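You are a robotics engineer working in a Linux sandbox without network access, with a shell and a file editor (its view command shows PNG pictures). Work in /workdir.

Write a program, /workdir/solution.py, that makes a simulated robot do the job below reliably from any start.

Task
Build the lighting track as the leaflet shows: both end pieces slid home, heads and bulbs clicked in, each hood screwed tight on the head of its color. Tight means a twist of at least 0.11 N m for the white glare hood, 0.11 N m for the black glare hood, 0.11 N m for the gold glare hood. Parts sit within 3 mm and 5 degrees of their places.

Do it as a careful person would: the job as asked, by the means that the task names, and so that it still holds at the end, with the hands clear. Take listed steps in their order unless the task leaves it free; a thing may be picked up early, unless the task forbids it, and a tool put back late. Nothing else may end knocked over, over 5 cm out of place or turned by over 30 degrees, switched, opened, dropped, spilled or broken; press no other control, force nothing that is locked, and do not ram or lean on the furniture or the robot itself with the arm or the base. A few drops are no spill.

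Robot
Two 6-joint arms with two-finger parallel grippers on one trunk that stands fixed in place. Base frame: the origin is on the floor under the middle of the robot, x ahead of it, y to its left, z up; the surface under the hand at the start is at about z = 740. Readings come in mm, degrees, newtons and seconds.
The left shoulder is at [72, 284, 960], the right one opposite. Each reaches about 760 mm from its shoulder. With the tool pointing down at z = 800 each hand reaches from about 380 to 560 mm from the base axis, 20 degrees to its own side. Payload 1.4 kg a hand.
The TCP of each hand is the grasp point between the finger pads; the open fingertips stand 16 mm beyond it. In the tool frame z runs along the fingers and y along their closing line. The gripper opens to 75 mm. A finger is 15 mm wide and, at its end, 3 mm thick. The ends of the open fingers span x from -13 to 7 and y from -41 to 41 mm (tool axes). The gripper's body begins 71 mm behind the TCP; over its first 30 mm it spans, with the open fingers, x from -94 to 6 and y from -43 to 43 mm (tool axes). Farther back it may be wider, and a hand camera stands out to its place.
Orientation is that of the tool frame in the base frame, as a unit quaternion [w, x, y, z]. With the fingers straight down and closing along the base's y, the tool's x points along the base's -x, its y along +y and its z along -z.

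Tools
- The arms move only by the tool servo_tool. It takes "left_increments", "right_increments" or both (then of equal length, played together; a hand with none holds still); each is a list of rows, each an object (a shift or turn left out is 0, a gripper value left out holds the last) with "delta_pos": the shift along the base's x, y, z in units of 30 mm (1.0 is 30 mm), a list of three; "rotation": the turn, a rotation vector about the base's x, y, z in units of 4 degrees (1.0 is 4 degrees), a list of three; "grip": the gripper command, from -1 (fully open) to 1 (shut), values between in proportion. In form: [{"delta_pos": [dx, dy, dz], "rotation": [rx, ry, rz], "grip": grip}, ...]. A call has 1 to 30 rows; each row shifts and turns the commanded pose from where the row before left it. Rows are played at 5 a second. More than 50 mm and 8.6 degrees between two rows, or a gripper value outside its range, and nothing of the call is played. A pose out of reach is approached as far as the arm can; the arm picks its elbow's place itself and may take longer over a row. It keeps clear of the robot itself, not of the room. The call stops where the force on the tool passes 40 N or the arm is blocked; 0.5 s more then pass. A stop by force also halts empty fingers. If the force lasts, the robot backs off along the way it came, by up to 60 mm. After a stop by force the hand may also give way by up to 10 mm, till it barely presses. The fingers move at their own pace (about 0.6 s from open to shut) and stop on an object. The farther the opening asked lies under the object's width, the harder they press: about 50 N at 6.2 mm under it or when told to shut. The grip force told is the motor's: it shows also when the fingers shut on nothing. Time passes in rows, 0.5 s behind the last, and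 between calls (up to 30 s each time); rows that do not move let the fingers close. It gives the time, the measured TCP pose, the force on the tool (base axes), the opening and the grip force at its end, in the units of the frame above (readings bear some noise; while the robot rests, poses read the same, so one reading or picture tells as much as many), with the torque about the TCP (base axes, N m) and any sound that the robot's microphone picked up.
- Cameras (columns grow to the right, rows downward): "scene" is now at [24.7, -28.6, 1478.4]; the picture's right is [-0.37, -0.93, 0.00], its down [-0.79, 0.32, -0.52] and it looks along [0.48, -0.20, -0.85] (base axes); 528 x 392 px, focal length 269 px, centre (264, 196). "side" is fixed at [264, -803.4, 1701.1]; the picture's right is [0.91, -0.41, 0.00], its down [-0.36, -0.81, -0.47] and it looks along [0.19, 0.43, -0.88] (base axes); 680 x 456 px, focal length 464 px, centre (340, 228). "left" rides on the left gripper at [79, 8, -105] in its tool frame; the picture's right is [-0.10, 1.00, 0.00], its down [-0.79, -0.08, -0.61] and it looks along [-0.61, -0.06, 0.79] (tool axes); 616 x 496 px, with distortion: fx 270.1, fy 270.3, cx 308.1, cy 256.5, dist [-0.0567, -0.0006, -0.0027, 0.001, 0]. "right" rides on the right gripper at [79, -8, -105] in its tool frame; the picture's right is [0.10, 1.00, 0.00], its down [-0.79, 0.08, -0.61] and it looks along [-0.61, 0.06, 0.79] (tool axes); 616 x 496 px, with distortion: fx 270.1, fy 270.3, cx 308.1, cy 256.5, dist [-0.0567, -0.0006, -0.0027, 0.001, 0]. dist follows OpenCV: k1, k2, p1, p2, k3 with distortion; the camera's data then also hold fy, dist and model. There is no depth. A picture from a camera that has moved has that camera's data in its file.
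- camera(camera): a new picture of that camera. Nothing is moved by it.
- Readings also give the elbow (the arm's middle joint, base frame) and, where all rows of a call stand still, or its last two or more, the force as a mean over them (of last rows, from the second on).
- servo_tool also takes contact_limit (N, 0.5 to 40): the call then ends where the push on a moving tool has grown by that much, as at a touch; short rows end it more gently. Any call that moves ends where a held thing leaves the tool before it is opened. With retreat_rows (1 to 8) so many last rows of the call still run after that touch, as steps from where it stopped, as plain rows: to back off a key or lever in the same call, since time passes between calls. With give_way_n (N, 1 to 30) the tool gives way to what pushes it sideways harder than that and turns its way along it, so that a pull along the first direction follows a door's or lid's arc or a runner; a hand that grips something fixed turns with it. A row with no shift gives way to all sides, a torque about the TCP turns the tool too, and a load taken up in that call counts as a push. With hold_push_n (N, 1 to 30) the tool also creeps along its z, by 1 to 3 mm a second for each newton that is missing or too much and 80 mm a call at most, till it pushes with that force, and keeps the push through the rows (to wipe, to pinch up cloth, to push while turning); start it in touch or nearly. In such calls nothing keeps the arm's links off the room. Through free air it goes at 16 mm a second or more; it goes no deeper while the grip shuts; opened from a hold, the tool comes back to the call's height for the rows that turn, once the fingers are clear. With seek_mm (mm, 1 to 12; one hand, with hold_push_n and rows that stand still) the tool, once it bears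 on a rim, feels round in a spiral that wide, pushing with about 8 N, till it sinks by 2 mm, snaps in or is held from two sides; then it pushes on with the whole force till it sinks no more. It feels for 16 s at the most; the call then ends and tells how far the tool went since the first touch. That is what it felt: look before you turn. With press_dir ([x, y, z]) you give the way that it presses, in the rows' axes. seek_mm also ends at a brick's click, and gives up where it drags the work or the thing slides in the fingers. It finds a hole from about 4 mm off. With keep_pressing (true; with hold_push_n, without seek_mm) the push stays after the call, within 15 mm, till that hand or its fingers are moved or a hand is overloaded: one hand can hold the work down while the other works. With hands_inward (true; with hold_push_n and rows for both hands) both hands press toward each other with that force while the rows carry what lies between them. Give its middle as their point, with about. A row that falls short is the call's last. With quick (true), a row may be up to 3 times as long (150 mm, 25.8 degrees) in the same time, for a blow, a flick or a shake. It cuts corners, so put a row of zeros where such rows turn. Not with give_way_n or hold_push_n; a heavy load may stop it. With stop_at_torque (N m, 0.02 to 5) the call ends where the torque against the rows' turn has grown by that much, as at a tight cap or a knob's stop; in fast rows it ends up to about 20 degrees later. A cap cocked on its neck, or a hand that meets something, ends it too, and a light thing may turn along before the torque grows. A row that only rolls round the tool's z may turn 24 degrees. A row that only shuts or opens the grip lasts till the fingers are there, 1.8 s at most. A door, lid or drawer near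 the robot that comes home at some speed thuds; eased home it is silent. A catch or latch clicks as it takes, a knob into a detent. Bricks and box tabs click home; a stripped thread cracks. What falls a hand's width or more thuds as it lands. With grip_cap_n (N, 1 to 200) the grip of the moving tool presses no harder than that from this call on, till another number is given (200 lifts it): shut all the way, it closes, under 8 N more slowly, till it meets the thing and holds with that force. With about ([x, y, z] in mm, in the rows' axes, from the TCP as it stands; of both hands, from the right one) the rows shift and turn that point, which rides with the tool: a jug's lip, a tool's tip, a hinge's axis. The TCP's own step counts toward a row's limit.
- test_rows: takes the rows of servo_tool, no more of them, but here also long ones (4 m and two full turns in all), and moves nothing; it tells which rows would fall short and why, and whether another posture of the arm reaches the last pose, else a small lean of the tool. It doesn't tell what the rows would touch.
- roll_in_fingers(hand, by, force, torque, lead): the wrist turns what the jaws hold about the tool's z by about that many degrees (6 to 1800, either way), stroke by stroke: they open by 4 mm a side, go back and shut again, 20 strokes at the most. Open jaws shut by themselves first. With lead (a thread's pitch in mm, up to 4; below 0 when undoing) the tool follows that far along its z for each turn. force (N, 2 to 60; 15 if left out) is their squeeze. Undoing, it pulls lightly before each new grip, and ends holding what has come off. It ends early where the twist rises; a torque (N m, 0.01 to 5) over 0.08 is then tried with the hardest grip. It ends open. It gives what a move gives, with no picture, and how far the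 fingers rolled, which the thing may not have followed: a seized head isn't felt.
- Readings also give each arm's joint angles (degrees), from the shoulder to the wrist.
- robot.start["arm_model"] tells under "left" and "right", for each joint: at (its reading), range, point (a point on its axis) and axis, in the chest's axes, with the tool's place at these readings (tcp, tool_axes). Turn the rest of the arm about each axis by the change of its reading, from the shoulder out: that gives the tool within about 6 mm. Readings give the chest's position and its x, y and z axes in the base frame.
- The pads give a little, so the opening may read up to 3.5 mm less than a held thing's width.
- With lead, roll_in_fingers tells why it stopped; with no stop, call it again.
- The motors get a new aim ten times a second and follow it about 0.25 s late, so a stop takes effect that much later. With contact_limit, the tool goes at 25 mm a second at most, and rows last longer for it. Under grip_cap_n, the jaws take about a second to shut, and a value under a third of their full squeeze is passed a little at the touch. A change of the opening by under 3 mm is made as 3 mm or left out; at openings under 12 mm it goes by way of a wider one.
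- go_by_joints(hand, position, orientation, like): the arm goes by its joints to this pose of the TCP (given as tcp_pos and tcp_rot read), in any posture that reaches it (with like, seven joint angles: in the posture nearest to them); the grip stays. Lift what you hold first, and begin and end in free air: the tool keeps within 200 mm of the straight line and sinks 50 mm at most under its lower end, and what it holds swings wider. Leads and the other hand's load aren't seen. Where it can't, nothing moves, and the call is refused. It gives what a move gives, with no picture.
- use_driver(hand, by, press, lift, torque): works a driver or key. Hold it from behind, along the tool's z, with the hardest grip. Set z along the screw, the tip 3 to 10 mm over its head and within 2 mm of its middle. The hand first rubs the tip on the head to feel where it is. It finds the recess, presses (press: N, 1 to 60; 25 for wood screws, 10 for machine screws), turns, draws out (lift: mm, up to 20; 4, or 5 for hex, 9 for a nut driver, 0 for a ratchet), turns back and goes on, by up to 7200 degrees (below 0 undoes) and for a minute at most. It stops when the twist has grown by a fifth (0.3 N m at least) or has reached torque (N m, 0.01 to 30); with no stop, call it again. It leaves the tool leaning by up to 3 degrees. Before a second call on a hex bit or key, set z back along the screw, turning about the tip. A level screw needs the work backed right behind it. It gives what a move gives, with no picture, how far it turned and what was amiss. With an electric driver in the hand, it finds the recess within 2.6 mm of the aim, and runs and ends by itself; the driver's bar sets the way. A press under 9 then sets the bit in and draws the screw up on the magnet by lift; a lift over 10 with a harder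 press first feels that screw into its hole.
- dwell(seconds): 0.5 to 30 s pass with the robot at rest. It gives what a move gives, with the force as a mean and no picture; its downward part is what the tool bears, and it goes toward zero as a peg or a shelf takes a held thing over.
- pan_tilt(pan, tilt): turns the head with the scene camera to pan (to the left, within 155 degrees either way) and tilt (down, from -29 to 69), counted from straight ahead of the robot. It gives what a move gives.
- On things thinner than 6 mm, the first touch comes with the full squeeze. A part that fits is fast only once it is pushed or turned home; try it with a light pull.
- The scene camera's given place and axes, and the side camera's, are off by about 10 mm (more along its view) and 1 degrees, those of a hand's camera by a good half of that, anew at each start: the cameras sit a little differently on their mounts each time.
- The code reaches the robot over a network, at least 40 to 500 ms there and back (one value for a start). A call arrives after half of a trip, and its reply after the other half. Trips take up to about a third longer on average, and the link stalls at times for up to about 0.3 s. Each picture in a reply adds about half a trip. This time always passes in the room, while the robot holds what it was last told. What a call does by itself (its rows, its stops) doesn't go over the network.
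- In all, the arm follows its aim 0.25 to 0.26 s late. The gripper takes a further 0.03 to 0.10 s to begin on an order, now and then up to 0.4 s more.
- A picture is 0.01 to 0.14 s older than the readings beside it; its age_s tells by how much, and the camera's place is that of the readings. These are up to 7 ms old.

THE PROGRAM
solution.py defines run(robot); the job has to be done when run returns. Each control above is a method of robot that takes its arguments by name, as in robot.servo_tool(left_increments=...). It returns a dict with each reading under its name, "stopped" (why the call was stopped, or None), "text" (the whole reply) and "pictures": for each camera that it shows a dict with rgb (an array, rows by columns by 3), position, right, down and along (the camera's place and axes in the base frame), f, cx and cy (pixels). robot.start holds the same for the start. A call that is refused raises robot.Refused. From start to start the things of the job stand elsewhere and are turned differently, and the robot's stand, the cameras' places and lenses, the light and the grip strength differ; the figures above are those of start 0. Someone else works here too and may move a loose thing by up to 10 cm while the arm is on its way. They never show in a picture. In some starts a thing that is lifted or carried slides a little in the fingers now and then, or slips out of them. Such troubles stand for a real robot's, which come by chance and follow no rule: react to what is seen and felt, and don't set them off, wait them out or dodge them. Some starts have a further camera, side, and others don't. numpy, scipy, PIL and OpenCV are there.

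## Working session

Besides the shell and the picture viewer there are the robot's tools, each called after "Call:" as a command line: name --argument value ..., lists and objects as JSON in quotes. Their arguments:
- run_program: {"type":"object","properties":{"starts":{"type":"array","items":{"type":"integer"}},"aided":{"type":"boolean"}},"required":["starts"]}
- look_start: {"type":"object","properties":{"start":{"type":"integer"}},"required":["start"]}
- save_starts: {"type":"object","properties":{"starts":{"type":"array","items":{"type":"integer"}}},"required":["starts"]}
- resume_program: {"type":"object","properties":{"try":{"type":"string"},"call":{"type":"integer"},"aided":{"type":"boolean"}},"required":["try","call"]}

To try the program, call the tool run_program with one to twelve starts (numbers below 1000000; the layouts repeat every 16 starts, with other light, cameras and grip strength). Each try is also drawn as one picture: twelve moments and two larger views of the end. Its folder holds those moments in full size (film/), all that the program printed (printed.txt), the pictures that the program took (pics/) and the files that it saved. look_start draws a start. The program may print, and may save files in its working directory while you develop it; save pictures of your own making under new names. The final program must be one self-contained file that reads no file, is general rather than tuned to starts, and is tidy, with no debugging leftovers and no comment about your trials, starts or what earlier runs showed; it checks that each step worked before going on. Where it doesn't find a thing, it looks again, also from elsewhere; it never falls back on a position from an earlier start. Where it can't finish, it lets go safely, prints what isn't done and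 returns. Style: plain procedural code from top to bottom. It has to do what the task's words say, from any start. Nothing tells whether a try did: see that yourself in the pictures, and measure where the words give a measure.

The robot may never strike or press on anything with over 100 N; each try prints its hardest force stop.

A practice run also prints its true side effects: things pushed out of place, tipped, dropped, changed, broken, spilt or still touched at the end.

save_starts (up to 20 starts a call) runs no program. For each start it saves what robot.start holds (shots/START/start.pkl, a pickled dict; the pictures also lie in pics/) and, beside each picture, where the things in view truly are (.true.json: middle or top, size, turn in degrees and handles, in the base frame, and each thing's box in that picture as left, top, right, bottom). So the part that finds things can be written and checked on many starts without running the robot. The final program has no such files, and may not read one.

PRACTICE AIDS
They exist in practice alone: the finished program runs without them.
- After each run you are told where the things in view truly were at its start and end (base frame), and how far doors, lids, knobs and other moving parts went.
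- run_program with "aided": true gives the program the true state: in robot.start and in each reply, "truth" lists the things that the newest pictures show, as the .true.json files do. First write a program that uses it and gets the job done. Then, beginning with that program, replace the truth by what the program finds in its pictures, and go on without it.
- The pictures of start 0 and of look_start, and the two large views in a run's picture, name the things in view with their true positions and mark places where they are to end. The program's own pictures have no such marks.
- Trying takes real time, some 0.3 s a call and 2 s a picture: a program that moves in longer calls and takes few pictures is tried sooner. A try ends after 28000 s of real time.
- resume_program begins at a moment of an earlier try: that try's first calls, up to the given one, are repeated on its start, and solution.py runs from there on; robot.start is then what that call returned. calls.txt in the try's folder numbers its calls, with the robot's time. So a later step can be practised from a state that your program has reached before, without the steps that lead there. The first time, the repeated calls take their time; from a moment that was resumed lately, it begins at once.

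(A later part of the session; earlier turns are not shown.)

```bash
cd /workdir; ls; ls src dev; wc -l src/*
```

```text
__pycache__
dev
pics
runs
shots
solution.py
src
src_026
src_027
src_028
src_029
start0
dev:
ba.py
build.sh
calls.py
devlog.py
dv.py
e1.py
e10.py
e11.py
e12.py
e13.py
e2.py
e3.py
e4.py
e5.py
e6.py
e7.py
e8.py
e9.py
ed.py
em.py
em1.py
em2.py
em3.py
em4.py
ex.py
fg.py
fg2.py
fg3.py
final.py
found0.pkl
found1.pkl
found10.pkl
found11.pkl
found12.pkl
found13.pkl
found2.pkl
found4.pkl
found5.pkl
found7.pkl
found8.pkl
found9.pkl
full.py
gb.py
k0.py
kin.py
layouts.pkl
lib.py
mc_a.txt
mc_b.txt
mock.py
mods.py
mont.py
notes.py
p1.py
p2.py
p3.py
p4.py
p5.py
p6.py
p7.py
plot.py
sh1.py
sh2.py
show.py
t1.py
t10.py
t11.py
t12.py
t13.py
t14.py
t15.py
t16.py
t17.py
t18.py
t19.py
t2.py
t20.py
t21.py
t22.py
t23.py
t24.py
t25.py
t26.py
t27.py
t28.py
t29.py
t3.py
t30.py
t31.py
t32.py
t33.py
t34.py
t35.py
t36.py
t37.py
t38.py
t4.py
t40.py
t41.py
t42.py
t43.py
t44.py
t45.py
t46.py
t47.py
t48.py
t49.py
t5.py
t50.py
t51.py
t52.py
t53.py
t54.py
t55.py
t56.py
t57.py
t58.py
t59.py
t6.py
t60.py
t61.py
t62.py
t63.py
t64.py
t65.py
t66.py
t67.py
t68.py
t69.py
t7.py
t70.py
t71.py
t8.py
t9.py
tru.py
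vis0.py

src:
s01_geometry.py
s02_shapes.py
s03_vision.py
s04_calibration.py
s05_motion.py
s06_survey.py
s07_finding.py
s08_planning.py
s09_handling.py
s10_fitting.py
s11_job.py
   226 src/s01_geometry.py
   168 src/s02_shapes.py
   253 src/s03_vision.py
   124 src/s04_calibration.py
   335 src/s05_motion.py
   172 src/s06_survey.py
   206 src/s07_finding.py
   329 src/s08_planning.py
   225 src/s09_handling.py
   212 src/s10_fitting.py
   101 src/s11_job.py
  2351 total
```

```bash
cd /workdir; rm -rf src_032; cp -r src src_032; cat dev/build.sh dev/devlog.py dev/full.py dev/final.py; cat src/s01_geometry.py src/s02_shapes.py
```

```text
#!/bin/bash
# build.sh [extra files]
cd /workdir; cat src/s[0-9]*.py > solution.py; for f in "$@"; do cat dev/$f >> solution.py; done; python -m py_compile solution.py && wc -l solution.py


# ---- development logging
import pickle, time, os
LOG = []; VIEWS = []; BASE_CALLS = [0]; NOTES = []
_command = command
def command(name, **arguments):
    reply = _command(name, **arguments)
    LOG.append((name, arguments, {k: v for k, v in reply.items() if k != 'pictures'}))
    return reply
_look = look
def look(hand):
    v = _look(hand)
    v['call'] = BASE_CALLS[0] + len(LOG); v['poses'] = {n: (t['T'], t['fitted']) for n, t in THINGS.items()}
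    v['load'] = ARM[hand]['load'] and ARM[hand]['load']['name']; v['hold'] = ARM[hand]['hold']; v['pinch'] = ARM[hand].get('pinch'); v['truth'] = ROBOT['reading'].get('truth')
    VIEWS.append(slim(v)); return v
def slim(view):
    v = {k: v for k, v in view.items() if k not in ('smooth', 'tones', 'zone', 'rgb', 'inside', 'clear')}
    v['png'] = cv2.imencode('.png', view['rgb'])[1]; return v
def fat(v):
    if 'rgb' not in v:
        v['rgb'] = cv2.imdecode(v['png'], 1); v['inside'] = SCENE['lens', v['camera']]['inside']; mask_gripper(v)
    return v
def state():
    things = {n: {k: v for k, v in t.items() if k not in ('model', 'base')} for n, t in THINGS.items()}
    arms = {h: {**a, 'load': a.get('load') and a['load']['name']} for h, a in ARM.items()}
    return dict(things=things, arms=arms, SCENE=SCENE, TC=TABLE_COLOUR, call=BASE_CALLS[0] + len(LOG))
def checkpoint(name, **extra):
    pickle.dump({**state(), 'extra': extra}, open(f'ck_{name}.pkl', 'wb')); note('ck', name, ROBOT['reading']['time'])
def restore(robot, path):
    S = pickle.load(open(path, 'rb')) if isinstance(path, str) else path
    if robot: ROBOT.update(robot=robot, reading=robot.start)
    THINGS.clear(); add_things()
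    for n, t in S['things'].items(): THINGS[n].update({k: v for k, v in t.items() if k != 'seat'})
    for h, a in S['arms'].items(): ARM[h].update({'heard': '', 'force': NO_FORCE, **a}); ARM[h]['load'] = a['load'] and THINGS[a['load']]
    SCENE.update(S['SCENE']); TABLE_COLOUR.update(S['TC']); BASE_CALLS[0] = S['call']
    return S.get('extra')
def save_log():
    pickle.dump(dict(log=LOG, views=VIEWS, state=state(), notes=NOTES), open('log.pkl', 'wb'))
def brief(reply, hand):
    t = reply['text']; lines = [l for l in t.split('\n') if not l.startswith(('left_', 'right_', 'chest', 'head pan', 'time', 'left joints', 'right joints'))]
    return f"w={reply[hand + '_width']} F={np.round(reply[hand + '_contact_force']).astype(int)} {reply['stopped'] or ''} " + ' '.join(lines)[:330]
np.set_printoptions(precision=1, suppress=True, linewidth=170)
def look_at(hand, point, direction, dist):
    n = 30000; d = unit(unit(direction) + RANDOM.normal(0, .25, (n, 3))); r = dist * RANDOM.uniform(.9, 1.8, n); eye = point + d * r[:, None]
    z = unit(-d + RANDOM.normal(0, .35, (n, 3))); x = unit(np.cross(z, RANDOM.normal(0, 1, (n, 3))))
    cams = pose(np.stack([x, np.cross(z, x), z], -1), eye); tools = cams @ inverse(camera_mount(hand, ARM[hand]['errors']))
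    q = joints_for(hand, tools); loc = apply(inverse(cams), point)
    ok = np.nonzero((joint_margin(q) > 4) & (abs(loc[:, 0] / loc[:, 2]) < .7) & (loc[:, 1] / loc[:, 2] > -.7) & (loc[:, 1] / loc[:, 2] < -.05) & (loc[:, 2] > 0))[0]
    ok = ok[arm_room(hand, q[ok])[:, 0] > 15]
    i = ok[np.argmin(angle_between(d[ok], direction) / 15 + r[ok] / dist * 2)]
    travel(hand, q[i]); return look(hand)
def note(*a):
    NOTES.append((BASE_CALLS[0] + len(LOG), *a))
    if VERBOSE[0]: print(' ', *[np.round(x, 1) if isinstance(x, (float, np.ndarray)) else x for x in a])
VERBOSE = [False]
def mark(thing, what, **extra):
    checkpoint(thing['name'].replace(' ', '') + '_' + what, **extra)

_print = print
def print(*a, **k):
    if a and isinstance(a[0], str) and a[0].startswith(('Trying', 'Giving', 'While')):
        note('setback', a[0]); _print(f'[{BASE_CALLS[0] + len(LOG)}]', a[0].replace('Trying again: ', ''))
    else: _print(*a, **k)
_run = run
def run(robot):
    t0 = time.time()
    try:
        _run(robot)
    finally:
        save_log(); print(f'real {time.time() - t0:.0f} s, cpu {time.process_time():.0f} s, {len(VIEWS)} views')
_survey = survey
def survey(robot):
    _survey(robot); command('dwell', seconds=0.5); checkpoint('survey')
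_install = install
def install(thing):
    _install(thing); checkpoint(thing['name'].replace(' ', '') + '_done')
_advance = advance
def advance(thing):
    try:
        _advance(thing)
    except Setback:
        raise
    except Exception:
        import traceback
        _print('BUG', traceback.format_exc()[-700:]); raise Setback('bug')
import faulthandler, resource
_FAULT = open('fault.txt', 'w'); faulthandler.enable(_FAULT)
_note = note
def note(*a):
    _note(*a)
    if a[0] in ('leg', 'ck', 'setback', 'stage'):
        _FAULT.write(f'{BASE_CALLS[0] + len(LOG)} {a[:3]} cpu {time.process_time():.0f} mem {resource.getrusage(0).ru_maxrss // 1024}\n'); _FAULT.flush()
_find_things = find_things
def find_things(views):
    note('stage', 'find_things', len(views)); _find_things(views); note('stage', 'found', len(missing_things()))
import glob,re
s=''.join(open(f).read() for f in sorted(glob.glob('/workdir/src/s[0-9]*.py')))
s=''.join(l for l in s.splitlines(True) if not re.match(r'\s*(note|mark)\(',l))
assert not re.search(r'\b(note|mark)\(',s)
compile(s,'solution.py','exec'); open('/workdir/solution.py','w').write(s); print(len(s.splitlines()),'lines')
"""Builds the lighting track: both end pieces, three heads, three bulbs and three hoods.

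Lengths are in mm and angles in degrees. Poses are 4x4 matrices, often stacked.
The work frame has the table top at z = TABLE and is tied to the track. Each arm is
calibrated against the track through its own camera before anything is touched.
"""
import cv2
import numpy as np
from scipy import fft
from scipy.optimize import least_squares
from scipy.spatial import ConvexHull
from scipy.spatial.transform import Rotation

TABLE = 740.0
HANDS = ('left', 'right')
SIDE = {'left': 1, 'right': -1}
COLOURS = ('white', 'black', 'gold')   # order of the heads from the left, as in the leaflet
STEPS = (['power feed', 'end cap'] + [f'{colour} head' for colour in COLOURS]
         + ['bulb 1', 'bulb 2', 'bulb 3'] + [f'{colour} hood' for colour in COLOURS])
RANDOM = np.random.default_rng(0)


# ---------------------------------------------------------------- poses

def shift(x, y, z):
    x, y, z = np.broadcast_arrays(x, y, z)
    T = np.zeros(x.shape + (4, 4)) + np.eye(4)
    T[..., :3, 3] = np.stack([x, y, z], -1)
    return T


def offset(v):
    return shift(*np.moveaxis(np.asarray(v, float), -1, 0))


def turn(axis, angle):
    a = np.radians(angle)
    i, j = (axis + 1) % 3, (axis + 2) % 3
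    T = np.zeros(np.shape(a) + (4, 4)) + np.eye(4)
    T[..., i, i] = T[..., j, j] = np.cos(a)
    T[..., j, i] = np.sin(a)
    T[..., i, j] = -np.sin(a)
    return T


def rx(angle):
    return turn(0, angle)


def ry(angle):
    return turn(1, angle)


def rz(angle):
    return turn(2, angle)


def pose(R, p):
    T = offset(p)
    T[..., :3, :3] = R
    return T


def place(T):
    return T[..., :3, 3]


def inverse(T):
    R = np.swapaxes(T[..., :3, :3], -1, -2)
    return pose(R, -(R @ place(T)[..., None])[..., 0])


def apply(T, points):
    points = np.asarray(points, float)
    if points.ndim == 1:
        return T[..., :3, :3] @ points + place(T)
    return points @ np.swapaxes(T[..., :3, :3], -1, -2) + place(T)[..., None, :]


def length(v):
    return np.linalg.norm(v, axis=-1)


def unit(v):
    v = np.asarray(v, float)
    return v / np.maximum(length(v), 1e-12)[..., None]


def nudged(T, step):
    """T shifted by step[:3] and turned about its own origin by the rotation vector step[3:]."""
    step = np.asarray(step, float)
    R = Rotation.from_rotvec(np.radians(step[..., 3:]).reshape(-1, 3)).as_matrix().reshape(step.shape[:-1] + (3, 3))
    return pose(R @ T[..., :3, :3], place(T) + step[..., :3])


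def turned_about(point, rotation):
    """The motion that turns by a rotation vector about a point."""
    rotation = np.asarray(rotation, float)
    return nudged(offset(point), np.concatenate([0 * rotation, rotation], -1)) @ offset(np.negative(point))


def between(A, B):
    """The step that nudges A onto B."""
    R = B[..., :3, :3] @ np.swapaxes(A[..., :3, :3], -1, -2)
    vector = Rotation.from_matrix(R.reshape(-1, 3, 3)).as_rotvec().reshape(R.shape[:-2] + (3,))
    return np.concatenate([place(B) - place(A), np.degrees(vector)], -1)


def angle_between(a, b):
    return np.degrees(np.arccos(np.clip((unit(a) * unit(b)).sum(-1), -1, 1)))


def grid(*axes):
    """All combinations of the given values, as one flat array for each axis."""
    return [a.ravel() for a in np.meshgrid(*axes, indexing='ij')]


DOWN = ry(180)   # fingers straight down, closing along y


# ---------------------------------------------------------------- arm kinematics

JOINT_LOW = np.array([-148, -88, 20, -88, 2, -118.0])
JOINT_HIGH = np.array([173, 118, 175, 88, 178, 118.0])
UPPER_ARM, FOREARM, CRANK = 264.0, np.hypot(245, 60), np.degrees(np.arctan2(60, 245))
WRIST_TO_TOOL = shift(-44, 0, -166.3) @ DOWN
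SAG = np.array([0, 0.04, 0.1, 0.3, 1.0, 3.0])   # usual give of the joints, degrees per N m


def shoulder(hand):
    return np.array([60, 300 * SIDE[hand], 960.0])


def arm_frames(hand, q):
    """The frames of the six joints and of the tool."""
    s, q = SIDE[hand], np.moveaxis(q, -1, 0)
    frames = [offset(shoulder(hand)) @ rz(-s * q[0])]
    for link in (shift(20, 0, 0) @ ry(q[1]), shift(0, 0, UPPER_ARM) @ ry(q[2] - 90), shift(245, 0, 60) @ ry(q[3] - 90),
                 shift(0, 0, -74) @ rx(s * (q[4] - 90)), rz(s * q[5]), WRIST_TO_TOOL):
        frames.append(frames[-1] @ link)
    return frames


def nominal_tool(hand, q):
    return arm_frames(hand, q)[-1]


def stretch(elbow):
    """The distance from the shoulder's joint to the wrist's at this angle of the elbow."""
    return np.sqrt(UPPER_ARM ** 2 + FOREARM ** 2 + 2 * UPPER_ARM * FOREARM * np.cos(np.radians(elbow - CRANK)))


def nominal_joints(hand, T):
    """Joint angles for a tool pose; each millimetre out of reach takes the elbow a degree below its range."""
    s, W = SIDE[hand], T @ inverse(WRIST_TO_TOOL)
    w = place(W) - shoulder(hand)
    swing = np.degrees(np.arctan2(w[..., 1], w[..., 0]))
    M = rz(-swing) @ W
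    pitch = np.arctan2(M[..., 0, 2], M[..., 2, 2])
    out = np.hypot(w[..., 0], w[..., 1]) - 20 + 74 * np.sin(pitch)
    up = w[..., 2] + 74 * np.cos(pitch)
    reach = np.minimum(np.hypot(out, up), stretch(JOINT_LOW[2]))
    bend = np.arccos(np.clip((reach ** 2 - UPPER_ARM ** 2 - FOREARM ** 2) / (2 * UPPER_ARM * FOREARM), -1, 1))
    upper = np.degrees(np.arctan2(out, up) - np.arctan2(FOREARM * np.sin(bend), UPPER_ARM + FOREARM * np.cos(bend)))
    elbow = np.degrees(bend) + CRANK
    return np.stack([-s * swing, upper, elbow + reach - np.hypot(out, up), np.degrees(pitch) + 180 - upper - elbow,
                     90 + s * np.degrees(np.arcsin(np.clip(-M[..., 1, 2], -1, 1))),
                     s * np.degrees(np.arctan2(M[..., 1, 0], M[..., 1, 1]))], -1)


def joint_axes(hand, frames):
    s = SIDE[hand]
    return [sign * frame[..., :3, axis] for frame, axis, sign in zip(frames, (2, 1, 1, 1, 0, 2), (-s, 1, 1, 1, s, s))]


def gravity_torques(hand, q):
    frames = arm_frames(hand, q)
    p = [place(f) for f in frames]
    masses = [(1.3, (p[1] + p[2]) / 2, 1), (1.0, (p[2] + p[3]) / 2, 2), (0.45, (p[3] + p[4]) / 2, 3),
              (0.4, p[4], 4), (0.7, apply(frames[6], [-38, 0, -95]), 5)]
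    torques = []
    for j, axis in enumerate(joint_axes(hand, frames)):
        moment = sum(9.81e-3 * kg * (centre - p[j]) for kg, centre, last in masses if last >= j)
        torques.append(moment[..., 0] * axis[..., 1] - moment[..., 1] * axis[..., 0])
    return np.stack(torques, -1)


def joint_torques(hand, q, force):
    """The joints' torques (N m) that make the tool bear on something with this force (N)."""
    frames = arm_frames(hand, q)
    return np.stack([(np.cross(place(frames[6]) - place(frame), force) * axis).sum(-1) / 1000
                     for frame, axis in zip(frames, joint_axes(hand, frames))], -1)


# An arm's errors: its base (0:6), its joints' zeros (6:12), their give (12:18) and its camera's mount (18:24).

def arm_base(hand, errors):
    T = offset(shoulder(hand))
    return nudged(T, errors[..., :6]) @ inverse(T)


def true_tool(hand, q, errors):
    bent = q + errors[..., 6:12] + (SAG + errors[..., 12:18]) * gravity_torques(hand, q)
    return arm_base(hand, errors) @ nominal_tool(hand, bent)


def true_joints(hand, T, errors):
    """The joint readings at which the tool truly stands at T."""
    q = nominal_joints(hand, inverse(arm_base(hand, errors)) @ T) - errors[6:12]
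    return q - (SAG + errors[12:18]) * gravity_torques(hand, within_limits(q))


def camera_mount(hand, errors):
    s = SIDE[hand]
    axes = [[-0.0975 * s, -0.7885, -0.6073], [0.9952, -0.0772 * s, -0.0595 * s], [0, -0.6102, 0.7922]]
    return nudged(pose(Rotation.from_matrix(axes).as_matrix(), [78.9, 8 * s, -104.5]), errors[..., 18:24])


def joint_margin(q):
    """How far the joints are from their limits; a nearly stretched elbow counts by the reach that is left."""
    reach_left = stretch(JOINT_LOW[2]) - stretch(np.maximum(q[..., 2], JOINT_LOW[2]))
    return np.minimum(np.minimum(q - JOINT_LOW, JOINT_HIGH - q).min(-1), reach_left / 1.2)


def within_limits(q, margin=0.5):
    return np.clip(q, JOINT_LOW + margin, JOINT_HIGH - margin)


# ---------------------------------------------------------------- shapes
# A model is a list of convex solids and flat marks. Each row of its edges holds a point,
# the edge's direction, the normals of the two faces that meet there, and their rounding.

EDGE_STEP = 3.0
UP = (0, 0, 1.0)


def line_edge(a, b, n1, n2, rounding=0.0, step=EDGE_STEP):
    a, b = np.asarray(a, float), np.asarray(b, float)
    count = max(2, int(length(b - a) / step))
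    t = (np.arange(count)[:, None] + 0.5) / count
    return np.hstack([a + t * (b - a), np.tile(np.r_[unit(b - a), n1, n2, rounding], (count, 1))])


def ring_edge(r, z, n1, n2, x=0.0):
    a = np.linspace(0, 2 * np.pi, max(8, int(2 * np.pi * r / EDGE_STEP)), endpoint=False)
    c, s, one = np.cos(a), np.sin(a), np.ones(len(a))
    return np.c_[x + r * c, r * s, z * one, -s, c, 0 * one,
                 n1[0] * c, n1[0] * s, n1[1] * one, n2[0] * c, n2[0] * s, n2[1] * one, 0 * one]


def box(x0, x1, y0, y1, z0, z1, tone, rounding=0.0, step=EDGE_STEP):
    ends = np.array([[x0, y0, z0], [x1, y1, z1]], float)
    core = ends + [[rounding], [-rounding]]
    edges = []
    for k, u, v in zip(*grid((0, 1, 2), (0, 1), (0, 1))):
        i, j = (k + 1) % 3, (k + 2) % 3
        line = core.copy()
        line[:, i], line[:, j] = core[u, i], core[v, j]
        edges.append(line_edge(*line, np.eye(3)[i] * (2 * u - 1), np.eye(3)[j] * (2 * v - 1), rounding, step))
    planes = np.c_[np.vstack([-np.eye(3), np.eye(3)]), np.r_[-ends[0], ends[1]] - 0.4 * rounding]
    return dict(edges=np.vstack(edges), hull=np.stack(grid(*ends.T), -1), planes=planes, cones=[], tone=tone)


def lathe(profile, tone):
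    """A convex solid turned about z; the profile lists (radius, z) from the bottom up."""
    p = np.array(profile, float)
    d = np.diff(p, axis=0)
    normals = np.vstack([[0, -1], unit(np.c_[d[:, 1], -d[:, 0]]), [0, 1]])
    a = np.arange(16) * np.pi / 8
    c, s = np.cos(a), np.sin(a)
    planes = [np.c_[n[0] * c, n[0] * s, n[1] + 0 * c, 0.98 * n[0] * r + n[1] * z + 0 * c]
              for (r, z), n in zip(p, normals[1:-1])]
    return dict(edges=np.vstack([ring_edge(r, z, normals[i], normals[i + 1]) for i, (r, z) in enumerate(p)]),
                hull=np.vstack([np.c_[r * c, r * s, z + 0 * c] for r, z in p]),
                planes=np.vstack(planes + [[0, 0, -1, -p[0, 1]], [0, 0, 1, p[-1, 1]]]),
                cones=[np.r_[p[i], p[i + 1], normals[i + 1]] for i in range(len(d))], tone=tone)


def wedge(corners, tone='black'):
    return dict(edges=np.zeros((0, 13)), hull=np.array(corners, float), cones=[], tone=tone,
                planes=np.unique(ConvexHull(corners).equations.round(6), axis=0) * [1, 1, 1, -1])


def faceted(corners, tone):
    """A wedge whose edges show."""
    solid = wedge(corners, tone)
    planes, corners = solid['planes'], solid['hull']
    on = abs(corners @ planes[:, :3].T - planes[:, 3]) < 1e-3
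    edges = [line_edge(*corners[on[:, i] & on[:, j]], planes[i, :3], planes[j, :3])
             for i in range(len(planes)) for j in range(i) if (on[:, i] & on[:, j]).sum() == 2]
    return {**solid, 'edges': np.vstack(edges)}


def slot_mark(x, y, half_x, half_y, z, tone):
    c = np.array([(x + i * half_x, y + j * half_y, z) for i, j in ((-1, -1), (1, -1), (1, 1), (-1, 1))])
    sides = [line_edge(c[i - 1], c[i], UP, UP, step=min(EDGE_STEP, length(c[i] - c[i - 1]) / 8.5)) for i in range(4)]
    return dict(edges=np.vstack(sides), facing=1, tone=tone)


def disc_mark(r, z, tone, x=0.0, facing=1):
    return dict(edges=ring_edge(r, z, (0, facing), (0, facing), x), facing=facing, tone=tone)


def model(solids, marks=()):
    hull = np.vstack([s['hull'] for s in solids])
    return dict(solids=solids, marks=marks, hull=hull, radius=length(hull).max(),
                edges=np.vstack([s['edges'] for s in [*solids, *marks]]),
                cones=np.array([c for s in solids for c in s['cones']]).reshape(-1, 6),
                planes=np.vstack([s['planes'] for s in solids]),
                first=np.cumsum([0] + [len(s['planes']) for s in solids[:-1]]))


TRACK_TOP, BOARD_TOP, TRACK_HALF, SLOT_PITCH = 32.0, 12.0, 190.0, 110.0


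def tongue(root, tip):
    """An end piece's tongue, which is bevelled at its tip."""
    sections = ((root, 0), (tip - 1.7 * np.sign(tip), 0), (tip, 1.5))
    return faceted([(x, a * (14.1 - less), b * (6.1 - less) - 3) for x, less in sections for a in (1, -1) for b in (-1, 1)], 'white')


def make_model(kind, colour='white'):
    if kind == 'track':
        return model([box(-37.5, 37.5, -280, 280, 0, BOARD_TOP, 'wood', step=6),
                      box(-18, 18, -TRACK_HALF, TRACK_HALF, BOARD_TOP, TRACK_TOP, 'white', step=6)],
                     [slot_mark(0, k * SLOT_PITCH, 6.9, 25.3, TRACK_TOP, 'black') for k in (-1, 0, 1)])
    if kind == 'head block':
        return model([box(-140, 140, -30, 30, -11, 11, 'wood', step=6)],
                     [slot_mark(95 * k, 0, 26.35, 7.25, 11, 'any') for k in (-1, 0, 1)])
    if kind == 'bulb block':
        return model([box(-105, 105, -27.5, 27.5, -11, 11, 'wood', step=6)],
                     [disc_mark(10.4, 11, 'any', 80 * k) for k in (-1, 0, 1)])
    if kind == 'leaflet':
        stand = [(x, y, z) for x in (-208, 208) for y, z in ((-146, -3), (146, -3), (-63, -173))]
        return model([box(-210, 210, -148, 148, -2, 0, 'white', step=8), wedge(stand, 'white')])
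    if kind == 'feed':
        return model([box(-36, 20.2, -18, 18, -13, 13, 'white', 2), tongue(20.2, 36)],
                     [disc_mark(8.9, 13.2, 'any', -15.6), disc_mark(3, 13.3, 'any', 8.1)])
    if kind == 'cap':
        return model([box(-3.1, 19, -18, 18, -13, 13, 'white', 2), tongue(-3.1, -19)])
    if kind == 'head':
        return model([box(-25, 25, -5.85, 5.85, -44.5, -34, 'black'), box(-31, 31, -16.1, 16.1, -34, -13.6, colour, 2),
                      lathe([(7, -13.6), (7, 3.9)], colour), lathe([(24.8, 3.9), (29, 7.9), (29, 36.1)], colour),
                      lathe([(24.9, 36.1), (24.9, 44.5)], colour)], [disc_mark(22.8, 44.5, 'any' if colour == 'white' else colour)])
    if kind == 'bulb':
        return model([lathe([(8.8, -25.5), (10.1, -24.1), (10.1, -11.3)], 'white'),
                      lathe([(10.1, -11.3), (22.6, 6.4), (22.6, 10.4)], 'white'), lathe([(25, 10.4), (25, 24.6)], 'white')],
                     [disc_mark(22.5, 25.4, 'white'), disc_mark(6.9, 25.6, 'gold')])
    return model([lathe([(29, -23), (29, 23)], colour)], [disc_mark(22.2, 23, 'any'), disc_mark(25, -23, 'any', facing=-1)])


def gripper_model(width):
    """The fingers and the gripper's body, in the tool frame."""
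    solids = [box(-94, 9, -width / 2 - 28, width / 2 + 28, -200, -56, 'black', step=200)]
    tip = [(6.6, 0, 16), (6.6, 2.6, 16), (-5, 0, 16), (-5, 2.6, 16)]
    knee = [(6.6, 0, -13), (6.6, 7.8, -13), (-29, 0, -13), (-29, 7.8, -13)]
    root = [(7, 0, -57), (7, 26, -57), (-70, 0, -57), (-70, 26, -57)]
    for s in (1, -1):
        solids += [wedge((np.array(c) + [0, width / 2, 0]) * [1, s, 1]) for c in (tip + knee, knee + root)]
    return model(solids)


def gap(shape, points):
    """How far points (in the model's frame) lie outside the model; never more than the true distance."""
    beyond = points.astype(np.float32) @ shape['planes'][:, :3].T.astype(np.float32) - shape['planes'][:, 3].astype(np.float32)
    return np.maximum.reduceat(beyond, shape['first'], axis=-1).min(-1)


def hidden(shape, eye, points, grow=0.0):
    """Which points the model hides from the eye, all in the model's frame."""
    distance, normals = length(points - eye), shape['planes'][:, :3]
    slope = unit(points - eye) @ normals.T
    slope[abs(slope) < 1e-9] = 1e-9
    t = (shape['planes'][:, 3] + grow - normals @ eye) / slope
    enter = np.maximum.reduceat(np.where(slope < 0, t, 0), shape['first'], axis=1)
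    leave = np.minimum.reduceat(np.where(slope > 0, t, 1e9), shape['first'], axis=1)
    return (enter + 1 < np.minimum(leave, distance[:, None])).any(1)


def outline(shape, eye):
    """Points and directions of the edges and contours that face the eye, in the model's frame."""
    e = shape['edges']
    n1, n2, ray = e[:, 6:9], e[:, 9:12], unit(eye - e[:, :3])
    a, b = (n1 * ray).sum(1), (n2 * ray).sum(1)
    out = unit(np.where(((a > 0) != (b > 0))[:, None], n1 * abs(b)[:, None] + n2 * abs(a)[:, None], n1 + n2))
    rows = [np.c_[e[:, :3] + out * e[:, 12:], e[:, 3:6]][np.maximum(a, b) > 0.08]]
    for r0, z0, r1, z1, nr, nz in shape['cones']:
        cosine = (r0 - nz * (eye[2] - z0) / nr) / max(np.hypot(eye[0], eye[1]), 1e-6)
        if abs(cosine) < 0.97:
            for bearing in np.arctan2(eye[1], eye[0]) + np.array([1, -1]) * np.arccos(cosine):
                u = np.array([np.cos(bearing), np.sin(bearing), 0])
                rows.append(line_edge(r0 * u + [0, 0, z0], r1 * u + [0, 0, z1], UP, UP)[:, :6])
    rows = np.vstack(rows)
    return rows[:, :3], rows[:, 3:]
```

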